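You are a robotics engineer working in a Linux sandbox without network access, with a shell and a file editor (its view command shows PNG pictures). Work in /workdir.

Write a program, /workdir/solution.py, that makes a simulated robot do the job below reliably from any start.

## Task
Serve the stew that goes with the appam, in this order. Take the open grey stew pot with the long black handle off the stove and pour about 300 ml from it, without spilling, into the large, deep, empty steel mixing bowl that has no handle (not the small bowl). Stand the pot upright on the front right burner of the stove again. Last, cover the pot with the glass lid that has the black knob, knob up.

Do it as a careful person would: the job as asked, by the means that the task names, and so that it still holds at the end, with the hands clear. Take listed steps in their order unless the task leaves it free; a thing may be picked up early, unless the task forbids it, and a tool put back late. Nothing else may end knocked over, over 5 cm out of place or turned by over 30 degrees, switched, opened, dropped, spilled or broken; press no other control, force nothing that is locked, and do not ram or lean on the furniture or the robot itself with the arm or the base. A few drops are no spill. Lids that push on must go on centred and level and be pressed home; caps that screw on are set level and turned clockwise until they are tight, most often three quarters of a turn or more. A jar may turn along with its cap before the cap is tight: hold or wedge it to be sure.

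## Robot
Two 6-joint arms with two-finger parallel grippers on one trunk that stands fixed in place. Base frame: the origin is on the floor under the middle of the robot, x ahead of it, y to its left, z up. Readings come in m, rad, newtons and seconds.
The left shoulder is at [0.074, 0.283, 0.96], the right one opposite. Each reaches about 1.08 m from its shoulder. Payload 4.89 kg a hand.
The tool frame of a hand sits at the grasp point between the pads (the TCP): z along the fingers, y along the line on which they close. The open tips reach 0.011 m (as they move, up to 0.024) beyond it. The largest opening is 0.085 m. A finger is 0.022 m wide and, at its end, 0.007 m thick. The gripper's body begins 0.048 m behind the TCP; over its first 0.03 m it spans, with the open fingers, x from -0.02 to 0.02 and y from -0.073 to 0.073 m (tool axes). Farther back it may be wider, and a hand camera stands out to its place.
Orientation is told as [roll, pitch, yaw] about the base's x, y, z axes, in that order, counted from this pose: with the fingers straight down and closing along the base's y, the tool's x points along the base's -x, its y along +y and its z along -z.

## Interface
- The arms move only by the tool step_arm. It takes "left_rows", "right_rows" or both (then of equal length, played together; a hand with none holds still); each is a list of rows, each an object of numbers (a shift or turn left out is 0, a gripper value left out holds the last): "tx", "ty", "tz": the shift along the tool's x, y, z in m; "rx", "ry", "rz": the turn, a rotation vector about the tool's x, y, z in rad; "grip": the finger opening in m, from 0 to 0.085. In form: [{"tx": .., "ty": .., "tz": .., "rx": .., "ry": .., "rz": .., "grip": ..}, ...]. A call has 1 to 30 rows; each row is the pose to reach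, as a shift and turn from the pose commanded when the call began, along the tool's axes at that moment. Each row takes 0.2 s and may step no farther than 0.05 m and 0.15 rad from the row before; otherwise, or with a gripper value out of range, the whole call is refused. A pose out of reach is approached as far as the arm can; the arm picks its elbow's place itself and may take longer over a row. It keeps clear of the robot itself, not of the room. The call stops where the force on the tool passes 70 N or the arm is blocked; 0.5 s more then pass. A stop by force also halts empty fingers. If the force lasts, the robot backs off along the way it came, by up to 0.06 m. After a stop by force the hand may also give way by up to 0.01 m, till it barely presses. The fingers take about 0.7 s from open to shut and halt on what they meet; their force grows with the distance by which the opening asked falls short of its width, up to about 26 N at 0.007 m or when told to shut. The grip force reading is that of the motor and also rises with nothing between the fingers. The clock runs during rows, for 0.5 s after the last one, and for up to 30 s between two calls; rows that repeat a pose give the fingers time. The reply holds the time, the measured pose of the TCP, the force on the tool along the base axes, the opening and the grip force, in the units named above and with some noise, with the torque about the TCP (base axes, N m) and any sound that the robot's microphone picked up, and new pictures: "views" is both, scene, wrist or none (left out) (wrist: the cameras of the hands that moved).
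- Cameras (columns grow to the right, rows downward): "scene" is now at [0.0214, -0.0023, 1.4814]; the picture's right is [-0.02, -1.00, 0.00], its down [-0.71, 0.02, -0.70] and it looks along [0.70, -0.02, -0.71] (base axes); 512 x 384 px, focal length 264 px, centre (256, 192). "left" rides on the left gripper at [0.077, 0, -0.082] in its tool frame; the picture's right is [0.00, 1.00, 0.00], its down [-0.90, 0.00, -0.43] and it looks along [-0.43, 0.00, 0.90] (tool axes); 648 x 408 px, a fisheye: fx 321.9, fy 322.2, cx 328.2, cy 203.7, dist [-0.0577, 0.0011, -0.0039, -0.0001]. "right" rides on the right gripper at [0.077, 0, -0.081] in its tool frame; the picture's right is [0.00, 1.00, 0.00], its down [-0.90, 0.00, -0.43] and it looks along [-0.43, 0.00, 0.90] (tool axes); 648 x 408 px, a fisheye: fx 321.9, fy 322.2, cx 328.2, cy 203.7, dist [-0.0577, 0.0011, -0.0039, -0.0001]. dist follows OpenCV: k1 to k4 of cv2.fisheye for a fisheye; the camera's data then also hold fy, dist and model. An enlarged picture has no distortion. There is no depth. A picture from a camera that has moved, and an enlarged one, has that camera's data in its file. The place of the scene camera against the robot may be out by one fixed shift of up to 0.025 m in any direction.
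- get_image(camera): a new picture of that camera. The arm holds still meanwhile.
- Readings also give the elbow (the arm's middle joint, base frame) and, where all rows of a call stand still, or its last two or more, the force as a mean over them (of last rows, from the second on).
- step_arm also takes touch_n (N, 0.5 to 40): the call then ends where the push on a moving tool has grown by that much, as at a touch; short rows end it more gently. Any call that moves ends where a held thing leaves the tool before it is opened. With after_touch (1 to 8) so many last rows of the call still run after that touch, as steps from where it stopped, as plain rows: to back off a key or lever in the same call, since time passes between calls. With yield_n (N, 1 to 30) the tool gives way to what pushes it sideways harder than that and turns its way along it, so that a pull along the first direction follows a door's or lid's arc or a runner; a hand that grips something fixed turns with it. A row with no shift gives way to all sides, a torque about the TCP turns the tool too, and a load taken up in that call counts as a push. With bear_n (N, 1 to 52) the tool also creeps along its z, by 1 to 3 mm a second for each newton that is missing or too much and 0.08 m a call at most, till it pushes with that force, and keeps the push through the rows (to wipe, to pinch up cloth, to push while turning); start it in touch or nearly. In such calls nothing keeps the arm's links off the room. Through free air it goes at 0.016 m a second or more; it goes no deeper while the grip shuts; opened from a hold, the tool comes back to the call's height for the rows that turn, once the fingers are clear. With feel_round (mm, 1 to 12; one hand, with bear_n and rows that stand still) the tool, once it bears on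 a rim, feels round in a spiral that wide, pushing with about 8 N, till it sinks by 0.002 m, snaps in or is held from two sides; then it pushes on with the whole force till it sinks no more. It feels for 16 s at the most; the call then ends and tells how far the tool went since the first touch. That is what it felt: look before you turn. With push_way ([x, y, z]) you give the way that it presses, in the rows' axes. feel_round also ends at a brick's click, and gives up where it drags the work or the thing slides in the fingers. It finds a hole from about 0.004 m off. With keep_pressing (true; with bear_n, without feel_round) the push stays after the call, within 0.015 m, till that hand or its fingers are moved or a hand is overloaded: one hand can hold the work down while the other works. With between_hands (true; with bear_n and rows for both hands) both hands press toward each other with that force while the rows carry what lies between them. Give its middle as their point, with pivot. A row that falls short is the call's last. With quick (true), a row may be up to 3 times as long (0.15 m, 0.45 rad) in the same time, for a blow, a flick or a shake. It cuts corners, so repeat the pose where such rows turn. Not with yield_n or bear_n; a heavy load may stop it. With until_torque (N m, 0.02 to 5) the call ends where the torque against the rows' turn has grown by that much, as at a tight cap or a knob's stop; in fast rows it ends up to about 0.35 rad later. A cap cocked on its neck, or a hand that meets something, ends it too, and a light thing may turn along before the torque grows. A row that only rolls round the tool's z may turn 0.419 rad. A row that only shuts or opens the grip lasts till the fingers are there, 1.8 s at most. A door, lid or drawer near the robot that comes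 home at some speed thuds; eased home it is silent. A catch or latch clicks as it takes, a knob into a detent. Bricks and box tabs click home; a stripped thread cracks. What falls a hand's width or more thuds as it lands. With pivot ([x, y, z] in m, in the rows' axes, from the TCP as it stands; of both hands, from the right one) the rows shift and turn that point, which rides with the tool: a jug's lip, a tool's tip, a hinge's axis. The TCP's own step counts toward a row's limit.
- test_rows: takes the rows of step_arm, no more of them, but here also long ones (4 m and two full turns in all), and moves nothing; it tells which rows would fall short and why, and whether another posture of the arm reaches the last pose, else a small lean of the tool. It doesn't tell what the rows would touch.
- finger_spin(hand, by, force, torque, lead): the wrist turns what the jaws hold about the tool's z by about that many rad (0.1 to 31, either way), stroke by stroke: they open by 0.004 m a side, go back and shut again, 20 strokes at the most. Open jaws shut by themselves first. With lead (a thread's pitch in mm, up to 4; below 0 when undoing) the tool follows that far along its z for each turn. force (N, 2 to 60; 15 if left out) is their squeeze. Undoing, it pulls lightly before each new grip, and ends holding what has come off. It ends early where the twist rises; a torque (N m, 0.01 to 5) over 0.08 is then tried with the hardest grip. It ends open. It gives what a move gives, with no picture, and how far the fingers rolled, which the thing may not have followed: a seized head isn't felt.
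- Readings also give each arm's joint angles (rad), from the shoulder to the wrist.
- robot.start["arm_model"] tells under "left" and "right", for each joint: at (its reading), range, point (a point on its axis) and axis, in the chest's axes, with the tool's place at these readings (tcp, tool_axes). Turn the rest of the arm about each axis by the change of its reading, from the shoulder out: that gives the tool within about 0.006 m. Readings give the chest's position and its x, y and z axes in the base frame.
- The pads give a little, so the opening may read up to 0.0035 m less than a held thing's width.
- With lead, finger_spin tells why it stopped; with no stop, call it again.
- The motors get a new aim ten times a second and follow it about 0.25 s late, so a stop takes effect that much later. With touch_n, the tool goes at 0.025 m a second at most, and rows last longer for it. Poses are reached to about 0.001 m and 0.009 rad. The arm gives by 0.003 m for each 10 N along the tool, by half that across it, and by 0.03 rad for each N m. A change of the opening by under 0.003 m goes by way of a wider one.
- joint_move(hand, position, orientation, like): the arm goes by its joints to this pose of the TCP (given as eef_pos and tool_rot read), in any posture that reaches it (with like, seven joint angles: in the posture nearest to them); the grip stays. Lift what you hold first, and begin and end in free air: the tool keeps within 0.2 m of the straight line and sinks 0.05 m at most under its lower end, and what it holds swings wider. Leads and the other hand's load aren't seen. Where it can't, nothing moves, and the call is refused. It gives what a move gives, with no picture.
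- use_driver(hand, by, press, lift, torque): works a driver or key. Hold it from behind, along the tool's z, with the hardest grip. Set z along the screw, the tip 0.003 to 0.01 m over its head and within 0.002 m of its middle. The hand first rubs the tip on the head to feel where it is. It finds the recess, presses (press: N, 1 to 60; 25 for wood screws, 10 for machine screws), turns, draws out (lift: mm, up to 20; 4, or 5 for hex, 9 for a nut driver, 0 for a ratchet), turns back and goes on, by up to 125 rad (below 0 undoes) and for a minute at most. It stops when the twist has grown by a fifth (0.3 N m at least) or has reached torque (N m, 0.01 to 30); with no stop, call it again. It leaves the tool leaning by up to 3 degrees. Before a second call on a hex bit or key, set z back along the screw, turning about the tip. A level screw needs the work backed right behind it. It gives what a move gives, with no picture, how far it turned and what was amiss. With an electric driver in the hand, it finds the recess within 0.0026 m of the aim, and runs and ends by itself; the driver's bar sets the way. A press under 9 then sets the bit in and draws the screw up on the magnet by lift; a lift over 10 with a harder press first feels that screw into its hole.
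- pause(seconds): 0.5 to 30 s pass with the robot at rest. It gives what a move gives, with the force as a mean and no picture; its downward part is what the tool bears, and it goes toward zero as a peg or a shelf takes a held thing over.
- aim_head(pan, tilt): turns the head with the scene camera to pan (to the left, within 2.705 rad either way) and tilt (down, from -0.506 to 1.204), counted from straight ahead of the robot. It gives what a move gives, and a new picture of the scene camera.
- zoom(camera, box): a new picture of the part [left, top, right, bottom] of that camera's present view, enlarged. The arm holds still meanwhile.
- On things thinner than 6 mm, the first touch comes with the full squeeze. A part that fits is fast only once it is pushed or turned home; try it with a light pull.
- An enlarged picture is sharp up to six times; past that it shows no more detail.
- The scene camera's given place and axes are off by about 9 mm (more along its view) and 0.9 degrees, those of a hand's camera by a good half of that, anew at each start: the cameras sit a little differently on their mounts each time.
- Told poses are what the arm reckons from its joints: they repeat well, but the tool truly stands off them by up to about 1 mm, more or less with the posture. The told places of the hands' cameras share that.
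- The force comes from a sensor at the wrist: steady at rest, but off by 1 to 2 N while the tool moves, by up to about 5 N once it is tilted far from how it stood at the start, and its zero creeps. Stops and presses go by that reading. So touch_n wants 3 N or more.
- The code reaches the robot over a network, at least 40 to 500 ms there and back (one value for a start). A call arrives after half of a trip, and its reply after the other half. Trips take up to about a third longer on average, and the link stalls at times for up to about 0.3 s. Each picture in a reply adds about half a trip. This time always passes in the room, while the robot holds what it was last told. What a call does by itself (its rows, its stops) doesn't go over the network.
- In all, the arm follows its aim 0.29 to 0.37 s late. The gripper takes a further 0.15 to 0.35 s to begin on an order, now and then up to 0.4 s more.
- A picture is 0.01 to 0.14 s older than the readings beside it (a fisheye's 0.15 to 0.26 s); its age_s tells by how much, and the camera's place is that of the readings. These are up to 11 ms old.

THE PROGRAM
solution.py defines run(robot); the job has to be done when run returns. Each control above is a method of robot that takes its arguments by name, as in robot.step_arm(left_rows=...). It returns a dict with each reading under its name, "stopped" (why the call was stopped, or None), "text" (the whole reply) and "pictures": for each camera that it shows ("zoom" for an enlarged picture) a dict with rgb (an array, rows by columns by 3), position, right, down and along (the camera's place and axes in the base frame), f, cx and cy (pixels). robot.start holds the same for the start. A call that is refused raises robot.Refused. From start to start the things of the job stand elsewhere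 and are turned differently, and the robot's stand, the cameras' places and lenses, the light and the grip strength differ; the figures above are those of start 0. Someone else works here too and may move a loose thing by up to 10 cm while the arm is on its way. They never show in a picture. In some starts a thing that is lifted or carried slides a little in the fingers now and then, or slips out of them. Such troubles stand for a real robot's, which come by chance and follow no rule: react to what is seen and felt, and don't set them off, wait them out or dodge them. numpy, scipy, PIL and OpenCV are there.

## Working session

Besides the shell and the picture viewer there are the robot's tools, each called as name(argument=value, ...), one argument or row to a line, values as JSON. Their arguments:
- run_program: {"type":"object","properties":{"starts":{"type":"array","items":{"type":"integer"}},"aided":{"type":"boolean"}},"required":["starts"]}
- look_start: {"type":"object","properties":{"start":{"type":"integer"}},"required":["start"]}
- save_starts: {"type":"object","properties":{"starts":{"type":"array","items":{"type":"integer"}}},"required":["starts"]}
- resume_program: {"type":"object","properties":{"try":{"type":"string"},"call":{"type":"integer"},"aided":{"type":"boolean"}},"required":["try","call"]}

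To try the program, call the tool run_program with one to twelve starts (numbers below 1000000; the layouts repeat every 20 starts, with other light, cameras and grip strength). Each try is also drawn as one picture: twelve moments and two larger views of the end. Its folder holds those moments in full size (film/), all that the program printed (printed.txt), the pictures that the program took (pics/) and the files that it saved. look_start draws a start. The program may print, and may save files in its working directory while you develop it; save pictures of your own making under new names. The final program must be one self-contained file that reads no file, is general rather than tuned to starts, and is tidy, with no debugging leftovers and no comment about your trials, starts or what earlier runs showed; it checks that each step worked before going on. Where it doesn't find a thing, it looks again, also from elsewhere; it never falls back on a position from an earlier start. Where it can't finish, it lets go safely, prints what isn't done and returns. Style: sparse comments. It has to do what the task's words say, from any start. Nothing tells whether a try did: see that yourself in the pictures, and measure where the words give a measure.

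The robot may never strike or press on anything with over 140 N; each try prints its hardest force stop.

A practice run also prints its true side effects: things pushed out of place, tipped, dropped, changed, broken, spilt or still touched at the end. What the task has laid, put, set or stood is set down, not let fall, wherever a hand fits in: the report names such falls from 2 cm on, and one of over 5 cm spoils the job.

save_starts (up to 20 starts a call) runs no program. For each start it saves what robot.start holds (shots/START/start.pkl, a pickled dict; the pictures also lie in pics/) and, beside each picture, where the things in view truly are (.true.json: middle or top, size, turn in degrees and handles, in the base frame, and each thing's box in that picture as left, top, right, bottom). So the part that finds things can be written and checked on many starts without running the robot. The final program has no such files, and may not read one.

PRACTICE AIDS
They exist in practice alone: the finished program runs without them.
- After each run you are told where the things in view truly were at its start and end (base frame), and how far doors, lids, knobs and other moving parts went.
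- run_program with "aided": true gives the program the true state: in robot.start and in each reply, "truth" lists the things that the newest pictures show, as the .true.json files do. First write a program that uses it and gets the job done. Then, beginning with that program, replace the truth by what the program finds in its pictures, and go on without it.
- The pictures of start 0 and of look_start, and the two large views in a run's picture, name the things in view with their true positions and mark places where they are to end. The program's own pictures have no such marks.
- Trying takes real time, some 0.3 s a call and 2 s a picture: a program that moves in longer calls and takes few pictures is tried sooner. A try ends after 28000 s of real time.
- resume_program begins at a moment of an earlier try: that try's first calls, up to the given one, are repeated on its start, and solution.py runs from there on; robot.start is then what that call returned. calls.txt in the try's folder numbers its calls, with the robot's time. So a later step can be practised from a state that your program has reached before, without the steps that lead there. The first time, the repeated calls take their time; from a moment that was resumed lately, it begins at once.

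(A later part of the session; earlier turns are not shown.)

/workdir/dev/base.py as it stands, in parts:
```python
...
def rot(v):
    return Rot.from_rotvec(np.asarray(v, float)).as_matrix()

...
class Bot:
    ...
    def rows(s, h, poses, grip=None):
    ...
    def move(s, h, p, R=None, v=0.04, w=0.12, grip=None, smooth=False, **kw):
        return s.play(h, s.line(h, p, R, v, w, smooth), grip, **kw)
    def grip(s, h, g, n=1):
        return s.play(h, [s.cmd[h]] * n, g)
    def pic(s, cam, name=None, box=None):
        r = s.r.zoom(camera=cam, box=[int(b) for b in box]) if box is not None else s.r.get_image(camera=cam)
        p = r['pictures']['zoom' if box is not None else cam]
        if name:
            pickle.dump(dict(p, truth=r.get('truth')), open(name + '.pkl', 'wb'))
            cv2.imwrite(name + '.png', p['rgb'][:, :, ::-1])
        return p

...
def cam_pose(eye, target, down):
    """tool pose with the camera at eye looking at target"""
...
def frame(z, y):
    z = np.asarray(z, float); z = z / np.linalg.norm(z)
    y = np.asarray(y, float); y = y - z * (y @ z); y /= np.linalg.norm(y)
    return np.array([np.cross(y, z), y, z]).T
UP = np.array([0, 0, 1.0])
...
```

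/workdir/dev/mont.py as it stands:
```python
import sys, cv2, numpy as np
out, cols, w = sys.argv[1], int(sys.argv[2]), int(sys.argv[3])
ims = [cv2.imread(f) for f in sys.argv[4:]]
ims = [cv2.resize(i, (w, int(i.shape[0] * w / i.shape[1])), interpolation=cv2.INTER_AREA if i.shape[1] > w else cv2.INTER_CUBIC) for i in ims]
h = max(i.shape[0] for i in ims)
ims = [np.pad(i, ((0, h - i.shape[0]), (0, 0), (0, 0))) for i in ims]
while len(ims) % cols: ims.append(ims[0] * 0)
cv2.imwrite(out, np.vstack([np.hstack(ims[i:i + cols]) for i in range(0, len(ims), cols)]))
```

View /workdir/start0/pics/000_scene.png

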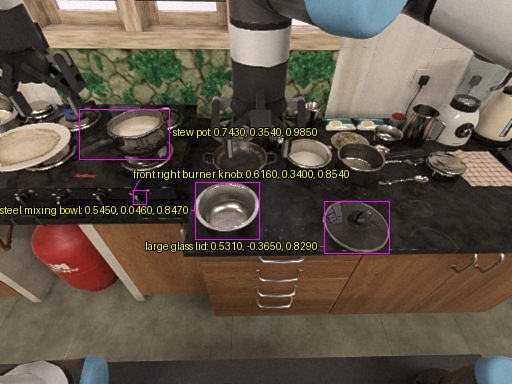

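View /workdir/runs/014_start0/film.png

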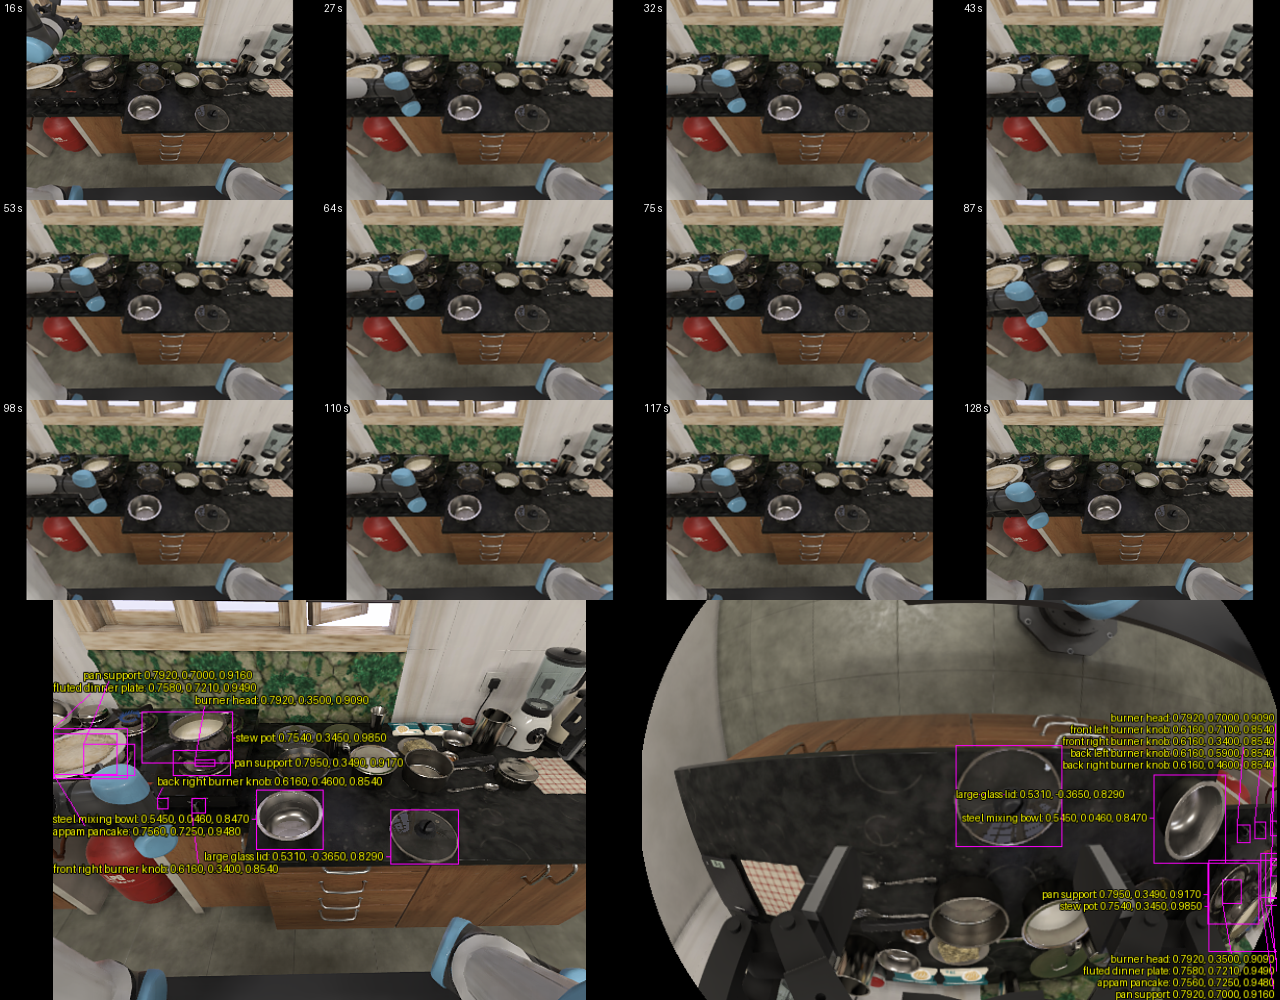

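View /workdir/runs/014_start0/Ab.png

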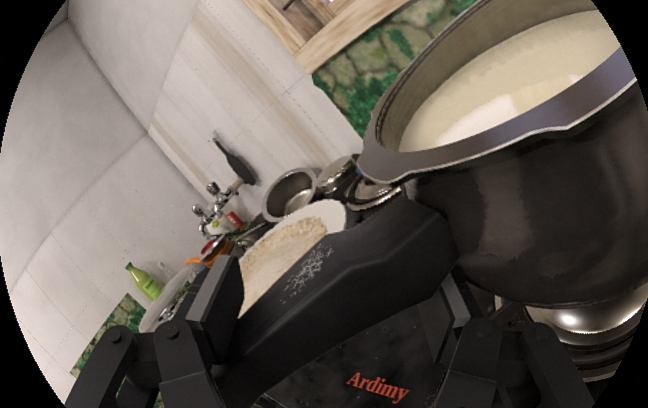

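```bash
cd /workdir; cat runs/014_start0/calls.txt | head -70; cat runs/007_start0/solution.py | tail -30; cat shots/0/pics/000_scene.true.json
```

```text
1 3.0 s step_arm
2 5.3 s joint_move
3 6.9 s joint_move
4 8.7 s joint_move
5 10.3 s joint_move
6 12.0 s joint_move
7 13.8 s joint_move
8 15.7 s joint_move
9 17.5 s joint_move
10 17.9 s get_image
11 20.2 s step_arm
12 20.6 s get_image
13 21.2 s test_rows
14 22.8 s step_arm
15 24.7 s pause
16 26.7 s step_arm
17 28.9 s step_arm
18 30.3 s step_arm
19 31.7 s pause
20 32.1 s get_image
21 34.7 s step_arm
22 36.1 s pause
23 36.5 s get_image
24 37.1 s get_image
25 38.9 s step_arm
26 40.4 s pause
27 40.8 s get_image
28 42.7 s step_arm
29 44.2 s pause
30 44.6 s get_image
31 46.3 s step_arm
32 47.8 s pause
33 48.2 s get_image
34 49.9 s step_arm
35 51.4 s pause
36 51.7 s get_image
37 53.5 s step_arm
38 55.0 s pause
39 55.3 s get_image
40 57.4 s step_arm
41 59.0 s pause
42 59.4 s get_image
43 62.2 s step_arm
44 63.7 s pause
45 64.1 s get_image
46 75.2 s pause
47 76.6 s pause
48 77.0 s get_image
49 77.6 s get_image
50 81.0 s step_arm
51 82.8 s step_arm
52 84.2 s step_arm
53 87.3 s step_arm
54 87.7 s get_image
55 88.2 s test_rows
56 89.5 s step_arm
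57 91.3 s pause
58 93.3 s step_arm
59 95.5 s step_arm
60 96.9 s step_arm
61 98.3 s pause
62 98.7 s get_image
63 102.2 s step_arm
64 103.7 s pause
65 104.1 s get_image
66 104.7 s get_image
67 106.5 s step_arm
68 108.0 s pause
69 108.4 s get_image
70 110.1 s step_arm
        q = np.array(q, float)
        for _ in range(100):
            p1, R1, pts, axs = s.fk(q, True)
            e = np.r_[p - p1, 0.3 * Rot.from_matrix(R @ R1.T).as_rotvec()]
            if np.linalg.norm(e) < 1e-4: return q
            J = np.vstack([np.cross(axs, p1 - pts).T, 0.3 * axs.T])
            dq = J.T @ np.linalg.solve(J @ J.T + 1e-4 * np.eye(6), e)
            q[s.free] += dq * min(1, 0.3 / np.abs(dq).max())
            q = np.clip(q, s.lim[:, 0], s.lim[:, 1])
        return None

def jmove(b, K, h, q):
    p, R = K.fk(q)
    b.last = b.r.joint_move(hand=h, position=[float(v) for v in p], orientation=[float(v) for v in to_rpy(R)], like=[float(v) for v in q])
    b.cmd[h] = (p, R)
    print('jmove', np.array(q), b.last[h + '_joint angles'], b.last['clock'], b.last['stopped'])
def jpath(b, K, h, q1, n):
    q0 = np.array(b.last[h + '_joint angles'])
    for k in range(1, n + 1):
        jmove(b, K, h, q0 + (q1 - q0) * k / n)
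def run(robot):
    b = Bot(robot); K = Kin(robot.start, 'left')
    b.move('right', [0.35, -0.45, 1.25])
    def tryq(q):
        try: jmove(b, K, 'left', np.array(q, float)); return True
        except robot.Refused as e: print('refused', q, K.fk(np.array(q, float))[0], e); return False
    for q in ([-0.1, -0.1, 0, 1.6, 1.3, 0.6, -0.3], [-0.1, -0.1, 0, 1.6, 1.0, 0.25, -0.3], [-0.1, -0.1, 0, 1.6, 0.8, -0.25, -0.3], [-0.1, -0.1, 0, 1.6, 0.4, -0.25, -0.3],
              [-0.1, -0.1, 0, 1.6, 0.0, -0.5, -0.3], [-0.1, -0.1, 0, 1.6, 0.0, -1.0, -0.3], [-0.1, -0.1, 0, 1.6, 0.0, -1.6, -0.5], [0.1, 0, 0, 1.6, 0.0, -2.2, -0.7], [0.2, 0.1, 0, 1.6, 0.13, -2.7, -0.78]):
        tryq(q)
    b.pic('scene', 's')
{"time_s": 0.0, "things": [{"name": "stew pot", "centre": [0.743, 0.354, 0.985], "size": [0.208, 0.254, 0.092], "yaw": -90.0, "tilt": 2, "foot_top_z": [0.936, 1.034], "box": [79, 109, 169, 159]}, {"name": "steel mixing bowl", "centre": [0.545, 0.046, 0.847], "size": [0.192, 0.187, 0.093], "yaw": 88.0, "tilt": 0, "foot_top_z": [0.8, 0.893], "box": [195, 182, 259, 239]}, {"name": "large glass lid", "centre": [0.531, -0.365, 0.829], "size": [0.206, 0.206, 0.057], "yaw": -78.0, "tilt": 0, "foot_top_z": [0.8, 0.857], "box": [324, 201, 389, 253]}, {"name": "front right burner knob", "centre": [0.616, 0.34, 0.854], "handles": [[0.607, 0.34, 0.854]], "moves": "turns", "axis": [-1.0, 0.0, 0.0], "pivot": [0.628, 0.34, 0.854], "now": 0.0, "shut_open": [0.0, 150.0], "box": [133, 190, 146, 204]}]}
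```

```bash
cd /workdir; cat > dev/e7.py <<'EOF'
def truth(b, names=('stew pot', 'steel mixing bowl')):
    t = b.r.get_image(camera='scene')['truth']
    return {x['name']: {k: v for k, v in x.items() if k not in ('name', 'size', 'box')} for x in t if x['name'] in names}
def run(robot):
    b = Bot(robot)
    C = np.array([0.777, 0.343, 0]); a = np.radians(146.4); d = np.array([np.cos(a), np.sin(a), 0])
    d2 = rot(-UP * np.radians(18)) @ d
    z = np.cross(UP, -d2); side = np.cross(UP, -d); ph = np.radians(44)
    R = frame(z, -(d2 * np.cos(ph) + UP * np.sin(ph)))
    p = C + d * 0.138 + UP * 1.012 + 0.009 * z
    b.cmd['left'] = (p + 0.03 * UP, rot(-side * 0.11) @ R)
    Rg = rot(side * np.radians(2.0)) @ R
    lip0 = C - d * 0.085 + UP * 1.032
    lip_t = Rg.T @ (lip0 - p)
    def pose(lip, yaw, tilt):
        A = rot(UP * yaw) @ rot(side * tilt)
        Rt = A @ Rg
        return lip - Rt @ lip_t, Rt
    def log(tag, T=1.0):
        r = b.last = robot.pause(seconds=T)
        pm, Rm = b.pose('left')
        sag = np.degrees(Rot.from_matrix(Rm @ b.cmd['left'][1].T).as_rotvec())
        t = truth(b)
        print(tag, r['clock'], 'F', r['left_mean force'], 'M', r['left_moment'], 'D', r['left_opening'], 'sag', sag.round(1), (pm - b.cmd['left'][0]).round(4), t.get('stew pot'))
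        return t
    log('start')
    B = np.array([0.545, 0.046, 0.893])
    eye = B + np.array([0.0, -0.17, 0.27])
    pr, Rr = cam_pose(eye, B + np.array([0, 0.05, 0]), [-1, 0, 0])
    print(robot.test_rows(right_rows=b.rows('right', [(pr, Rr)]))['text'])
    b.move('left', *pose(lip0 + 0.05 * UP, 0, 0), v=0.004, w=0.02, smooth=True)
    log('up')
    yaw = np.radians(-30); dp = rot(UP * yaw) @ d
    lip = B + dp * 0.025
    b.move('left', *pose(np.array([lip[0], lip[1], 1.08]), yaw, 0), v=0.015, w=0.03, smooth=True)
    log('over')
    b.move('left', *pose(lip + UP * 0.115, yaw, 0), v=0.008, w=0.03, smooth=True)
    log('low', 3)
    eye = B + np.array([0.0, -0.2, 0.27])
    pr, Rr = cam_pose(eye, B + np.array([0, 0.05, 0]), [0, -1, 0])
    print(robot.test_rows(right_rows=b.rows('right', [(pr, Rr)]))['text'])
    b.move('right', pr, Rr)
    b.pic('right', 'r0')
    for k, tl in enumerate([10, 16, 18, 20, 22, 24, 26, 28]):
        b.move('left', *pose(lip + UP * (0.115 - 0.001 * tl), yaw, np.radians(tl)), v=0.004, w=0.012, smooth=True)
        b.pic('right', f'p{tl}a')
        t = log(f'tilt {tl}', 3)
        b.pic('right', f'p{tl}b')
    print(t)
    b.move('left', *pose(lip + UP * 0.115, yaw, 0), v=0.008, w=0.03, smooth=True)
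    log('back', 3)
    b.pic('right', 'r1'); b.pic('left', 'l1')
    b.move('left', *pose(np.array([lip[0], lip[1], 1.08]), yaw, 0), v=0.008, w=0.03, smooth=True)
    log('over')
    lipb = lip0 + np.array([0.012, 0.005, 0])
    b.move('left', *pose(lipb + 0.05 * UP, 0, 0), v=0.015, w=0.03, smooth=True)
    log('above')
    for dz in (0.02, 0.01, 0.005, 0.0, -0.004):
        b.move('left', *pose(lipb + dz * UP, 0, 0), v=0.003)
        log(f'dz {dz}')
    b.grip('left', 0.085)
    log('open')
    pc, Rc = b.cmd['left']
    b.move('left', pc + 0.003 * UP, rot(-side * 0.15) @ Rc)
    b.move('left', pc + 0.1 * d + 0.006 * UP, v=0.02)
    log('end')
EOF
cat dev/base.py dev/e7.py > solution.py; python - <<'EOF'
import sys; sys.path.insert(0,'dev')
from base import *
a = np.radians(146.4); d = np.array([np.cos(a), np.sin(a), 0])
d2 = rot(-UP * np.radians(18)) @ d
z = np.cross(UP, -d2); side = np.cross(UP, -d); ph = np.radians(44)
R = frame(z, -(d2 * np.cos(ph) + UP * np.sin(ph)))
R0 = frame(z, -(d2 * np.cos(ph+.15) + UP * np.sin(ph+.15)))
print(Rot.from_matrix(R0@R.T).as_rotvec(), side, rot(side*0.3)@-d)
EOF
```

```text
[ 0.1176  0.0932 -0.    ] [ 0.5534  0.8329 -0.    ] [ 0.7957 -0.5287 -0.2955]
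```

```bash
cd /workdir; sed -i 's/rot(-side \* 0.15) @ Rc/rot(z * 0.15) @ Rc/' dev/e7.py; cat dev/base.py dev/e7.py > solution.py
```

```text
(no output)
```

resume_program(
  try="014_start0",
  call=45,
  aided=true,
)

```text
start 0: the program ran to its end; ended at 227 s after 89 calls; force stops 0; side effects: spilled 951 ml or g; mixing bowl was pushed out of place; something was spilt; picture: runs/015_start0/film.png
truly, at the start (base frame, m): stew pot middle [0.743, 0.354, 0.985], turned -90.0 degrees; steel mixing bowl middle [0.545, 0.046, 0.847], turned 88.0 degrees; large glass lid middle [0.531, -0.365, 0.829], turned -78.0 degrees; front right burner knob middle [0.616, 0.34, 0.854], turned to 0.0 degrees (shut 0.0, open 150.0)
truly, at the end (base frame, m): stew pot middle [0.474, 0.167, 0.846], turned -123.0 degrees; steel mixing bowl middle [0.593, -0.062, 0.847], turned 75.0 degrees; front right burner top [0.792, 0.35, 0.941], turned -90.0 degrees; large glass lid middle [0.531, -0.365, 0.829], turned -78.0 degrees; back right burner knob middle [0.616, 0.46, 0.854], turned to 0.0 degrees (shut 0.0, open 150.0); back left burner knob middle [0.616, 0.59, 0.854], turned to 150.0 degrees (shut 0.0, open 150.0); front right burner knob middle [0.616, 0.34, 0.854], turned to 0.0 degrees (shut 0.0, open 150.0); pan support middle [0.791, 0.352, 0.917], turned -44.0 degrees; burner head middle [0.792, 0.35, 0.909], turned 48.0 degrees; front left burner knob middle [0.616, 0.71, 0.854], turned to 0.0 degrees (shut 0.0, open 150.0); fluted dinner plate middle [0.758, 0.721, 0.949], turned -90.0 degrees; appam pancake middle [0.756, 0.725, 0.948]; pan support middle [0.792, 0.7, 0.916], turned -70.0 degrees; burner head middle [0.792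, 0.7, 0.909], turned -30.0 degrees; batter pot middle [0.8, -0.24, 0.846], turned -90.0 degrees; appam pan middle [0.828, 0.015, 0.826], turned -90.0 degrees
truly, parts that move: front right burner knob turns from 0 (shut) to 150 (open) degrees: 0 at the start, 0 to 0 on the way, 0 at the end; back right burner knob turns from 0 (shut) to 150 (open) degrees: 0 at the start, 0 to 0 on the way, 0 at the end; back left burner knob turns from 0 (shut) to 150 (open) degrees: 150 at the start, 150 to 150 on the way, 150 at the end; front left burner knob turns from 0 (shut) to 150 (open) degrees: 0 at the start, 0 to 0 on the way, 0 at the end; top drawer slides from 0 (shut) to 475 (open) mm: 0 at the start, 0 to 0 on the way, 0 at the end
n row 5 (left hand): the held thing left the tool; the commanded pose is now the measured one
tilt 28 163.2 F [-3.35, 1.46, 0.21] M [-0.01, 0.17, -0.3] D 0.0 sag [0.1 0.1 0.1] [-0.0003  0.     -0.0006] {'centre': [0.455, 0.185, 0.916], 'yaw': -135.0, 'tilt': 58, 'foot_top_z': [0.753, 1.079]}
{'stew pot': {'centre': [0.455, 0.185, 0.916], 'yaw': -135.0, 'tilt': 58, 'foot_top_z': [0.753, 1.079]}, 'steel mixing bowl': {'centre': [0.544, 0.041, 0.876], 'yaw': 64.0, 'tilt': 57, 'foot_top_z': [0.738, 1.013]}}
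back 175.4 F [-3.06, 0.69, 1.38] M [-0.04, 0.21, -0.25] D 0.0 sag [-0.3  0.4  0.3] [-0.0001 -0.0004 -0.0016] {'centre': [0.474, 0.167, 0.846], 'yaw': -123.0, 'tilt': 0, 'foot_top_z': [0.8, 0.892]}
over 183.0 F [-3.24, 0.33, 0.74] M [-0.01, 0.1, -0.22] D 0.0 sag [-0.3  0.4  0.3] [-0.0001 -0.0002 -0.0012] {'centre': [0.474, 0.167, 0.846], 'yaw': -123.0, 'tilt': 0, 'foot_top_z': [0.8, 0.892]}
above 193.8 F [-0.65, -0.16, 1.05] M [-0.11, 0.13, -0.07] D 0.0 sag [-0.3  0.4 -0.1] [-0.0011  0.0005 -0.0027] {'centre': [0.474, 0.167, 0.846], 'yaw': -123.0, 'tilt': 0, 'foot_top_z': [0.8, 0.892]}
dz 0.02 199.4 F [-0.54, 0.39, 1.26] M [-0.14, 0.18, -0.21] D 0.0 sag [-0.3  0.4 -0.1] [-0.001   0.0005 -0.0023] {'centre': [0.474, 0.167, 0.846], 'yaw': -123.0, 'tilt': 0, 'foot_top_z': [0.8, 0.892]}
dz 0.01 203.8 F [-1.01, 0.36, 1.71] M [-0.19, 0.22, -0.23] D 0.0 sag [-0.3  0.4 -0.1] [-0.001   0.0005 -0.0026] {'centre': [0.474, 0.167, 0.846], 'yaw': -123.0, 'tilt': 0, 'foot_top_z': [0.8, 0.892]}
dz 0.005 207.8 F [-0.48, 0.23, 1.38] M [-0.17, 0.23, -0.11] D 0.0 sag [-0.3  0.4 -0.1] [-0.0011  0.0003 -0.0027] {'centre': [0.474, 0.167, 0.846], 'yaw': -123.0, 'tilt': 0, 'foot_top_z': [0.8, 0.892]}
dz 0.0 211.6 F [-0.39, 0.14, 1.55] M [-0.14, 0.21, -0.2] D 0.0 sag [-0.3  0.4 -0.1] [-0.0011  0.0001 -0.0028] {'centre': [0.474, 0.167, 0.846], 'yaw': -123.0, 'tilt': 0, 'foot_top_z': [0.8, 0.892]}
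dz -0.004 215.4 F [-0.46, 0.25, 1.21] M [-0.14, 0.17, -0.23] D 0.0 sag [-0.3  0.4 -0.1] [-0.001   0.0004 -0.0026] {'centre': [0.474, 0.167, 0.846], 'yaw': -123.0, 'tilt': 0, 'foot_top_z': [0.8, 0.892]}
open 220.2 F [-0.62, 0.61, 1.26] M [-0.17, 0.2, -0.25] D 0.0853 sag [-0.3  0.3  0.3] [-0.001   0.0005 -0.0029] {'centre': [0.474, 0.167, 0.846], 'yaw': -123.0, 'tilt': 0, 'foot_top_z': [0.8, 0.892]}
end 226.3 F [-0.47, 0.22, 1.39] M [-0.15, 0.21, -0.17] D 0.0853 sag [-0.3  0.4  0.2] [-0.0008  0.0006 -0.0028] {'centre': [0.474, 0.167, 0.846], 'yaw': -123.0, 'tilt': 0, 'foot_top_z': [0.8, 0.892]}
```

```bash
cd /workdir; head -22 runs/015_start0/printed.txt | cut -c1-330; cd runs/015_start0; python ../../dev/mont.py /tmp/m.png 3 1500 r0.png p10b.png p16b.png p18b.png p20b.png p22b.png p24b.png p26a.png p26b.png
```

```text
start 65.7 F [-1.11, 0.04, -21.33] M [1.52, 2.41, -0.18] D 0.068 sag [-0.   0.5  0. ] [-0.0004  0.0004 -0.0018] {'centre': [0.745, 0.358, 1.031], 'yaw': -91.0, 'tilt': 10, 'foot_top_z': [0.957, 1.104]}
every row is in reach
up 72.9 F [-0.62, 0.38, -21.37] M [1.46, 2.43, -0.2] D 0.068 sag [-0.1  0.1 -0.2] [-0.0006  0.0004 -0.0005] {'centre': [0.743, 0.359, 1.038], 'yaw': -91.0, 'tilt': 3, 'foot_top_z': [0.986, 1.09]}
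over 82.2 F [-3.06, 0.53, -21.41] M [2.5, 1.27, -0.23] D 0.068 sag [-0.2  0.3 -0.1] [-0.0006  0.0006  0.0006] {'centre': [0.474, 0.175, 1.038], 'yaw': -121.0, 'tilt': 3, 'foot_top_z': [0.986, 1.089]}
low 90.7 F [-3.17, 0.73, -21.3] M [2.51, 1.31, -0.28] D 0.068 sag [-0.2  0.3 -0.1] [-0.0011  0.0001  0.0011] {'centre': [0.473, 0.175, 0.966], 'yaw': -121.0, 'tilt': 3, 'foot_top_z': [0.914, 1.018]}
every row is in reach
tilt 10 106.4 F [-2.58, 0.88, -21.44] M [2.41, 1.29, -0.27] D 0.068 sag [-0.4  0.4  0.2] [-0.0014  0.0002  0.0017] {'centre': [0.471, 0.18, 0.979], 'yaw': -121.0, 'tilt': 8, 'foot_top_z': [0.912, 1.046]}
tilt 16 115.7 F [-2.94, 0.32, -21.58] M [2.36, 1.19, -0.23] D 0.068 sag [-0.2  0.1 -0.2] [-0.0006  0.0009  0.0016] {'centre': [0.471, 0.182, 0.986], 'yaw': -121.0, 'tilt': 14, 'foot_top_z': [0.903, 1.069]}
tilt 18 123.5 F [-2.61, 0.87, -21.63] M [2.32, 1.18, -0.22] D 0.068 sag [-0.4  0.3 -0.3] [-0.0009  0.0005  0.0014] {'centre': [0.47, 0.181, 0.988], 'yaw': -122.0, 'tilt': 16, 'foot_top_z': [0.9, 1.076]}
tilt 20 131.1 F [-2.21, 0.18, -21.66] M [2.27, 1.14, -0.19] D 0.0683 sag [-0.1  0.2 -0.1] [-0.0007  0.0007  0.0014] {'centre': [0.471, 0.182, 0.99], 'yaw': -122.0, 'tilt': 18, 'foot_top_z': [0.897, 1.084]}
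tilt 22 138.8 F [-2.13, 0.49, -21.31] M [2.19, 1.13, -0.16] D 0.0683 sag [-0.4  0.2 -0. ] [-0.0009  0.001   0.0016] {'centre': [0.47, 0.182, 0.994], 'yaw': -122.0, 'tilt': 20, 'foot_top_z': [0.896, 1.092]}
tilt 24 146.6 F [-2.28, 0.22, -20.84] M [2.08, 1.0, -0.16] D 0.0683 sag [-0.2  0.4 -0.3] [-0.0006  0.0008  0.0023] {'centre': [0.471, 0.182, 0.997], 'yaw': -123.0, 'tilt': 22, 'foot_top_z': [0.893, 1.1]}
tilt 26 155.0 F [-2.39, 0.61, -20.35] M [1.97, 0.98, -0.24] D 0.0683 sag [-0.6  0.1 -0.2] [-0.0004  0.0005  0.0018] {'centre': [0.471, 0.18, 0.999], 'yaw': -123.0, 'tilt': 24, 'foot_top_z': [0.892, 1.106]}
stopped stopped in row 5 (left hand): the held thing left the tool; the commanded pose is now the measured one
tilt 28 163.2 F [-3.35, 1.46, 0.21] M [-0.01, 0.17, -0.3] D 0.0 sag [0.1 0.1 0.1] [-0.0003  0.     -0.0006] {'centre': [0.455, 0.185, 0.916], 'yaw': -135.0, 'tilt': 58, 'foot_top_z': [0.753, 1.079]}
{'stew pot': {'centre': [0.455, 0.185, 0.916], 'yaw': -135.0, 'tilt': 58, 'foot_top_z': [0.753, 1.079]}, 'steel mixing bowl': {'centre': [0.544, 0.041, 0.876], 'yaw': 64.0, 'tilt': 57, 'foot_top_z': [0.738, 1.013]}}
back 175.4 F [-3.06, 0.69, 1.38] M [-0.04, 0.21, -0.25] D 0.0 sag [-0.3  0.4  0.3] [-0.0001 -0.0004 -0.0016] {'centre': [0.474, 0.167, 0.846], 'yaw': -123.0, 'tilt': 0, 'foot_top_z': [0.8, 0.892]}
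over 183.0 F [-3.24, 0.33, 0.74] M [-0.01, 0.1, -0.22] D 0.0 sag [-0.3  0.4  0.3] [-0.0001 -0.0002 -0.0012] {'centre': [0.474, 0.167, 0.846], 'yaw': -123.0, 'tilt': 0, 'foot_top_z': [0.8, 0.892]}
above 193.8 F [-0.65, -0.16, 1.05] M [-0.11, 0.13, -0.07] D 0.0 sag [-0.3  0.4 -0.1] [-0.0011  0.0005 -0.0027] {'centre': [0.474, 0.167, 0.846], 'yaw': -123.0, 'tilt': 0, 'foot_top_z': [0.8, 0.892]}
dz 0.02 199.4 F [-0.54, 0.39, 1.26] M [-0.14, 0.18, -0.21] D 0.0 sag [-0.3  0.4 -0.1] [-0.001   0.0005 -0.0023] {'centre': [0.474, 0.167, 0.846], 'yaw': -123.0, 'tilt': 0, 'foot_top_z': [0.8, 0.892]}
dz 0.01 203.8 F [-1.01, 0.36, 1.71] M [-0.19, 0.22, -0.23] D 0.0 sag [-0.3  0.4 -0.1] [-0.001   0.0005 -0.0026] {'centre': [0.474, 0.167, 0.846], 'yaw': -123.0, 'tilt': 0, 'foot_top_z': [0.8, 0.892]}
dz 0.005 207.8 F [-0.48, 0.23, 1.38] M [-0.17, 0.23, -0.11] D 0.0 sag [-0.3  0.4 -0.1] [-0.0011  0.0003 -0.0027] {'centre': [0.474, 0.167, 0.846], 'yaw': -123.0, 'tilt': 0, 'foot_top_z': [0.8, 0.892]}
```

View /tmp/m.png

```text
read_image /tmp/m.png failed: ret.returncode=1, ret.stderr=b'convert: the picture is 4500x2832 pixels; each side may be at most 4096\n'
```

```bash
cd /workdir/runs/015_start0; python ../../dev/mont.py /tmp/m.png 3 520 r0.png p10b.png p16b.png p18b.png p20b.png p22b.png p24b.png p26a.png p26b.png
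```

```text
(no output)
```

View /tmp/m.png

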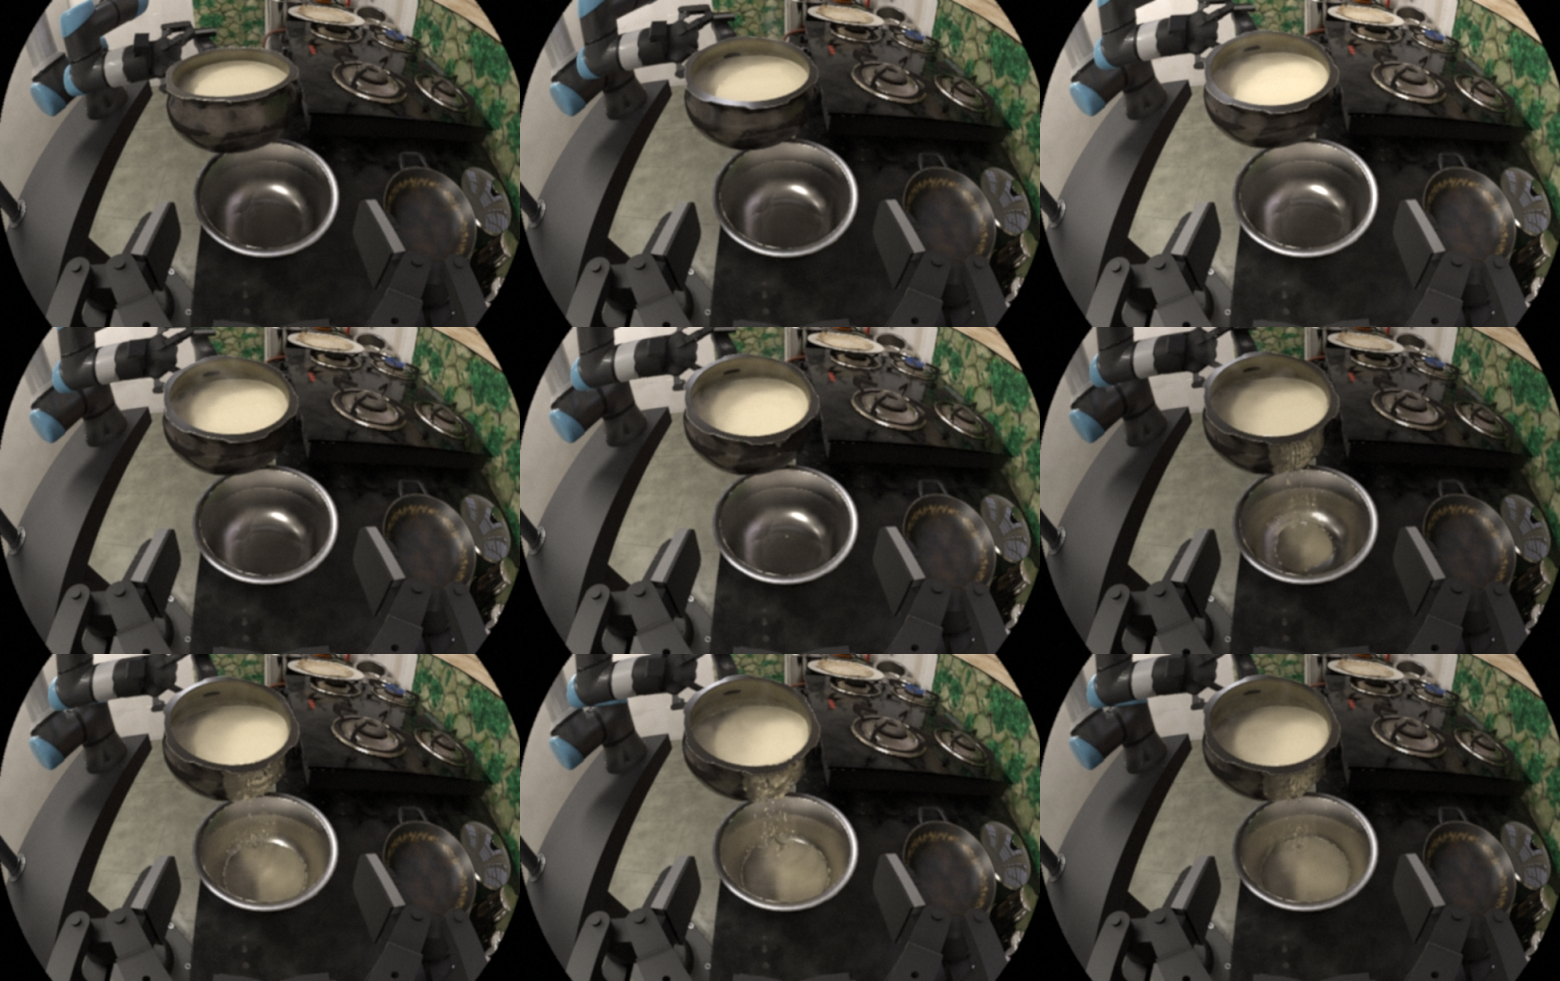

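```bash
cd /workdir/runs/015_start0; python - <<'EOF'
import cv2, numpy as np
ims=[cv2.resize(cv2.imread(f+'.png')[0:330,60:460],None,fx=2,fy=2,interpolation=cv2.INTER_CUBIC) for f in ('p22b','p26a','p26b','p28a')]
cv2.imwrite('/tmp/m.png',np.vstack([np.hstack(ims[:2]),np.hstack(ims[2:])]))
EOF
sed -n 45,80p calls.txt
```

```text
45 63.6 s get_image
46 65.7 s pause
47 66.1 s get_image
48 66.7 s test_rows
49 70.9 s step_arm
50 72.9 s pause
51 73.3 s get_image
52 80.3 s step_arm
53 82.2 s pause
54 82.6 s get_image
55 86.8 s step_arm
56 90.7 s pause
57 91.0 s get_image
58 91.6 s test_rows
59 95.8 s step_arm
60 96.2 s get_image
61 101.9 s step_arm
62 102.3 s get_image
63 106.4 s pause
64 106.8 s get_image
65 107.3 s get_image
66 111.3 s step_arm
67 111.7 s get_image
68 115.7 s pause
69 116.2 s get_image
70 116.7 s get_image
71 119.0 s step_arm
72 119.4 s get_image
73 123.5 s pause
74 123.9 s get_image
75 124.5 s get_image
76 126.7 s step_arm
77 127.1 s get_image
78 131.1 s pause
79 131.5 s get_image
80 132.1 s get_image
```

View /tmp/m.png

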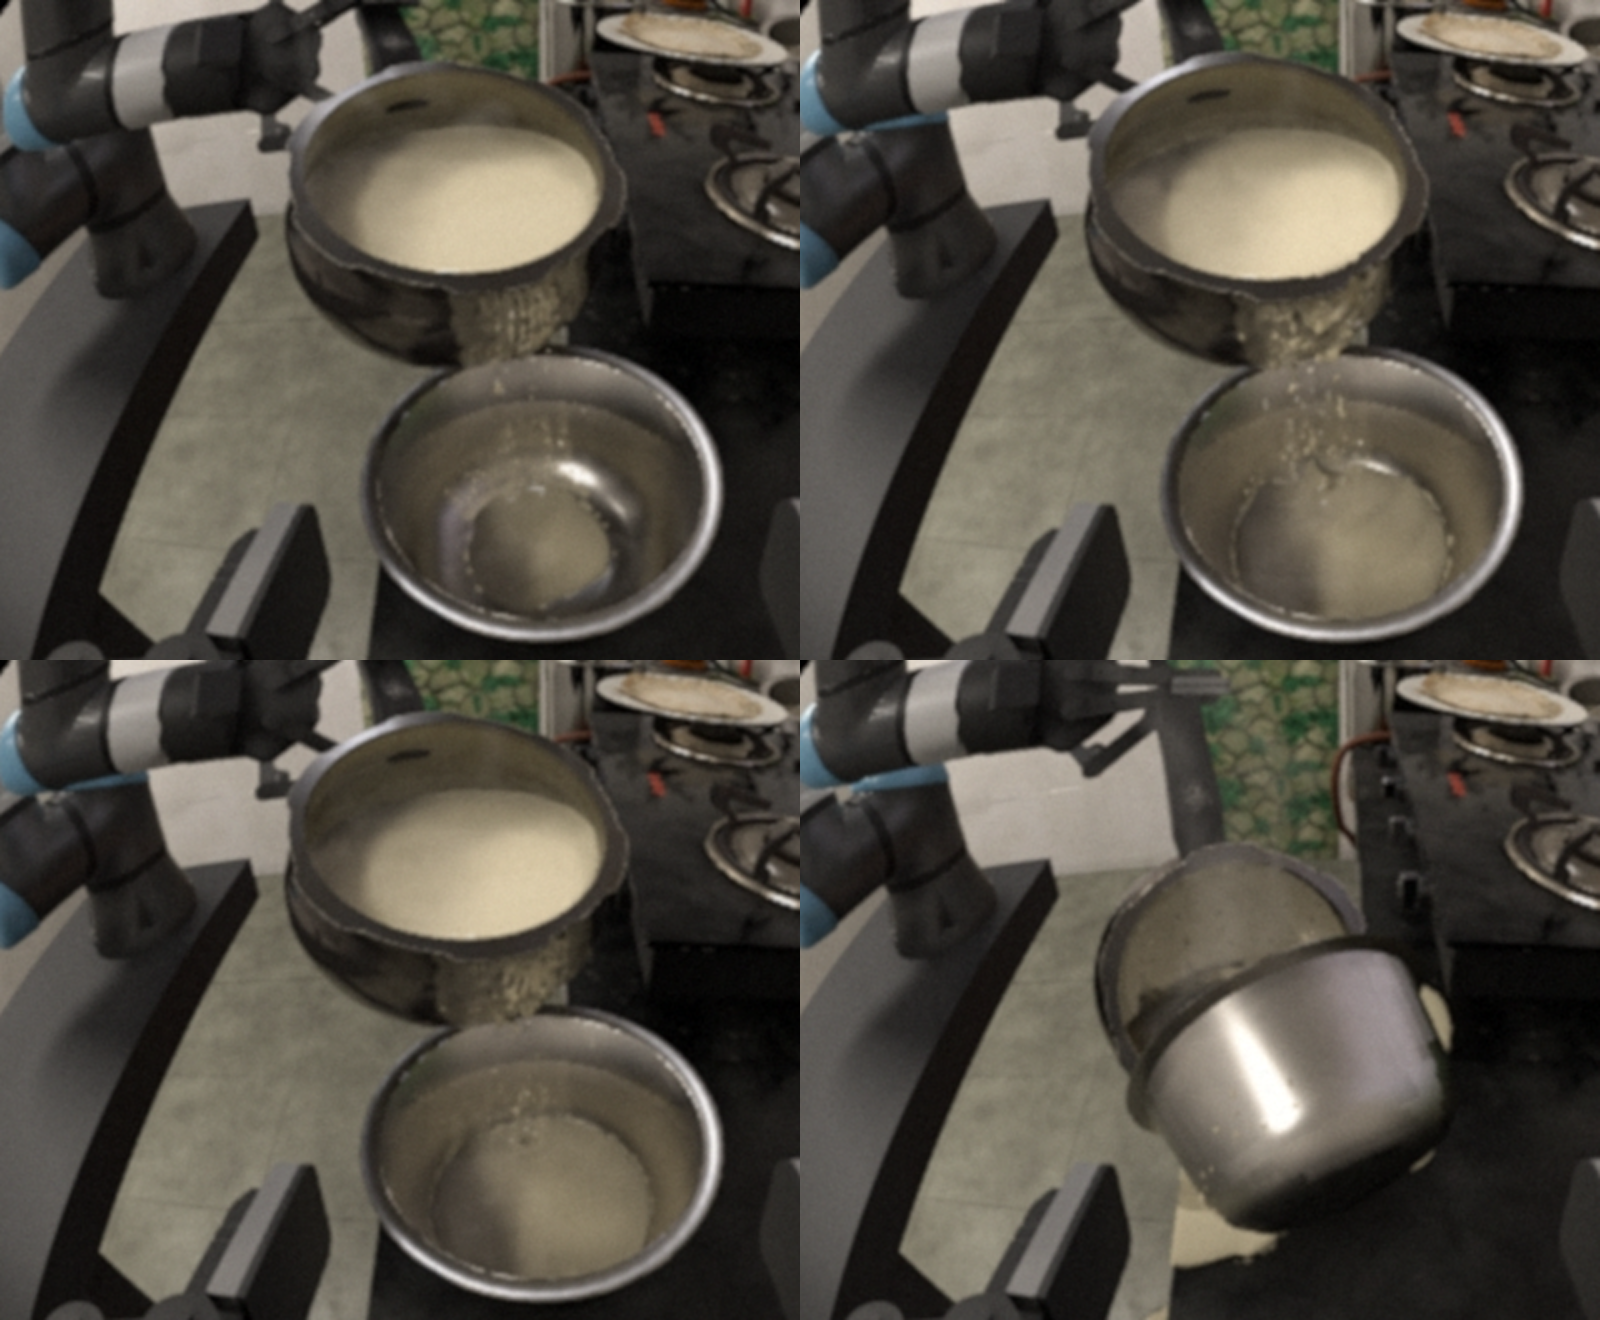

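```bash
cd /workdir; sed -n 80,100p runs/015_start0/calls.txt; ls -la --time-style=full-iso runs/015_start0 | head -8; python - <<'EOF'
s=open('dev/e7.py').read()
i=s.index("    log('start')")
s=s[:i]+'''    B = np.array([0.545, 0.046, 0.893])
    yaw = np.radians(-30); dp = rot(UP * yaw) @ d
    lip = B + dp * 0.025
    b.cmd['left'] = pose(lip + UP * (0.115 - 0.001 * 24), yaw, np.radians(24))
    log('wait', 25)
    for tl in np.arange(25, 36, 0.5):
        ok = b.move('left', *pose(lip + UP * (0.115 - 0.001 * tl), yaw, np.radians(tl)), v=0.004, w=0.004)
        r = b.last
        print(tl, r['clock'], r['left_opening'], r['left_finger_force'], r['left_contact_force'], r['left_moment'])
        if not ok or r['left_opening'] < 0.04: break
        if tl > 25.2: b.pic('left', f'l{tl}')
'''
open('dev/e8.py','w').write(s)
EOF
cat dev/base.py dev/e8.py > solution.py
```

```text
80 132.1 s get_image
81 134.3 s step_arm
82 134.7 s get_image
83 138.8 s pause
84 139.2 s get_image
85 139.8 s get_image
86 142.2 s step_arm
87 142.6 s get_image
88 146.6 s pause
89 147.0 s get_image
90 147.5 s get_image
91 150.6 s step_arm
92 150.9 s get_image
93 155.0 s pause
94 155.3 s get_image
95 155.9 s get_image
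96 158.7 s step_arm
97 159.1 s get_image
98 163.2 s pause
99 163.6 s get_image
100 164.1 s get_image
total 23936
drwxr-xr-x  4 agent agent    4096 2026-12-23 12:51:15.408114906 +0000 .
drwxr-xr-x 16 agent agent    4096 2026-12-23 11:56:37.660262106 +0000 ..
-rw-r--r--  1 agent agent    2618 1970-01-01 00:00:00.000000000 +0000 calls.txt
drwxr-xr-x  2 agent agent    4096 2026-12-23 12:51:15.372114908 +0000 film
-rw-r--r--  1 agent agent 1659800 1970-01-01 00:00:00.000000000 +0000 film.png
-rw-r--r--  1 agent agent  795639 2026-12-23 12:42:55.613729941 +0000 l1.pkl
-rw-r--r--  1 agent agent  415814 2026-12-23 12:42:55.636137350 +0000 l1.png
```

```bash
cd /workdir; ls -latr --time-style=full-iso runs/015_start0/*.pkl runs/015_start0/film.png runs/015_start0/printed.txt | awk '{print $7,$9}'; ls -ld --time-style=full-iso runs/* | awk '{print $7,$9}'; ls -latr --time-style=full-iso runs/014_start0/*.pkl | awk '{print $7,$9}'
```

```text
00:00:00.000000000 runs/015_start0/film.png
12:03:08.753122457 runs/015_start0/r0.pkl
12:04:43.904240269 runs/015_start0/p10a.pkl
12:04:57.484239659 runs/015_start0/p10b.pkl
12:06:09.769257010 runs/015_start0/p16a.pkl
12:06:24.531416819 runs/015_start0/p16b.pkl
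12:07:02.029164728 runs/015_start0/p18a.pkl
12:07:17.291020062 runs/015_start0/p18b.pkl
12:08:01.420279890 runs/015_start0/p20a.pkl
12:08:27.888230210 runs/015_start0/p20b.pkl
12:09:16.759134108 runs/015_start0/p22a.pkl
12:12:18.040021108 runs/015_start0/p22b.pkl
12:14:11.469003817 runs/015_start0/p24a.pkl
12:17:41.191841089 runs/015_start0/p24b.pkl
12:20:12.430677635 runs/015_start0/p26a.pkl
12:23:53.227025958 runs/015_start0/p26b.pkl
12:29:53.984828890 runs/015_start0/p28a.pkl
12:38:45.723052424 runs/015_start0/p28b.pkl
12:42:35.188629153 runs/015_start0/r1.pkl
12:42:55.613729941 runs/015_start0/l1.pkl
12:49:14.196120349 runs/015_start0/printed.txt
07:40:38.368951875 runs/002_start0
07:45:16.668939376 runs/003_start0
07:57:55.912905280 runs/004_start0
08:01:02.504896900 runs/005_start0
08:03:03.940891446 runs/006_start0
08:04:07.348888599 runs/007_start0
08:05:22.764885212 runs/008_start0
08:20:36.336844185 runs/009_start0
09:33:47.508646982 runs/010_start0
09:39:47.248630826 runs/011_start0
09:45:34.388615237 runs/012_start0
10:26:01.280506248 runs/013_start0
10:35:48.140479892 runs/014_start0
12:51:15.408114906 runs/015_start0
10:29:36.134671445 runs/014_start0/Aa.pkl
10:33:04.127335994 runs/014_start0/Ab.pkl
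10:34:44.005008110 runs/014_start0/Ba.pkl
10:35:13.344481455 runs/014_start0/Bb.pkl
```

```bash
cd /workdir; cat > dev/e9.py <<'EOF'
def run(robot):
    T0 = time.time()
    b = Bot(robot)
    C = np.array([0.777, 0.343, 0]); a = np.radians(146.4); d = np.array([np.cos(a), np.sin(a), 0])
    side = np.cross(UP, -d); A = np.array([d, side, UP])
    d2 = rot(-UP * np.radians(18)) @ d
    z = np.cross(UP, -d2)
    b.move('left', C + d * 0.25 + UP * 1.12, frame(z, -(d2 * 0.5 + UP * 0.86)), grip=0.085)
    ph = np.radians(62)
    R = frame(z, -(d2 * np.cos(ph) + UP * np.sin(ph)))
    R = rot(d2 * np.radians(-12)) @ R
    if R[2, 2] < 0: R = rot(d2 * np.radians(24)) @ R
    corner = np.array([0.011, 0.0425, 0.011])
    print('axes', (A @ R).round(2))
    def at(r, s, h): return C + d * r + side * s + UP * h - R @ corner
    t = robot.test_rows(left_rows=b.rows('left', [(at(0.23, 0, 0.99), R), (at(0.1, 0, 0.98), R), (at(0.1, -0.01, 0.98), R)]))['text']
    if 'every row' not in t: print(t); return
    b.move('left', at(0.23, 0, 0.995), R)
    f0 = np.array(robot.pause(seconds=1)['left_mean force'])
    under = lambda r: np.interp(r, [0.102, 0.126, 0.149, 0.168, 0.19], [0.9924, 1.0036, 1.009, 1.011, 1.01])
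    def probe(r, s):
        h = under(r)
        b.move('left', at(r, s, h - 0.009), v=0.02)
        poses = [(at(r, s, h - 0.009 + 0.0008 * k), R) for k in range(1, 26)]
        b.last = robot.step_arm(left_rows=b.rows('left', poses), touch_n=3)
        b.cmd['left'] = pm, Rm = b.pose('left')
        q = A @ (pm + Rm @ corner - C)
        print(r, s, (q * 1000).round(1), (A @ (np.array(b.last['left_contact_force']) - f0)).round(1), bool(b.last['stopped']), round(time.time() - T0))
        b.move('left', at(r, s, h - 0.009), v=0.02)
    for r, ss in [(0.18, [0]), (0.165, [0]), (0.15, [0]), (0.138, [0]), (0.128, [0, 0.008, -0.008]), (0.122, [0]), (0.116, [0, 0.008, -0.008]), (0.111, [0]), (0.106, [0, 0.008, -0.008]), (0.102, [0]), (0.098, [0])]:
        for s in ss:
            if time.time() - T0 > 500: return
            probe(r, s)
    b.pic('left', 'end')
EOF
cat dev/base.py dev/e9.py > solution.py; (for i in $(seq 20); do top -b -n1 | head -12 | tail -6 >> /tmp/top.log; sleep 10; done) > /dev/null 2>&1 &
python - <<'EOF'
import sys; sys.path.insert(0,'/workdir/dev')
from base import *
a = np.radians(146.4); d = np.array([np.cos(a), np.sin(a), 0])
side = np.cross(UP, -d); A = np.array([d, side, UP])
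d2 = rot(-UP * np.radians(18)) @ d
z = np.cross(UP, -d2)
ph = np.radians(62)
R = frame(z, -(d2 * np.cos(ph) + UP * np.sin(ph)))
print(A@R)
EOF
```

```text
[[-0.8397 -0.4465 -0.309 ]
 [-0.2728 -0.1451  0.9511]
 [ 0.4695 -0.8829  0.    ]]
```

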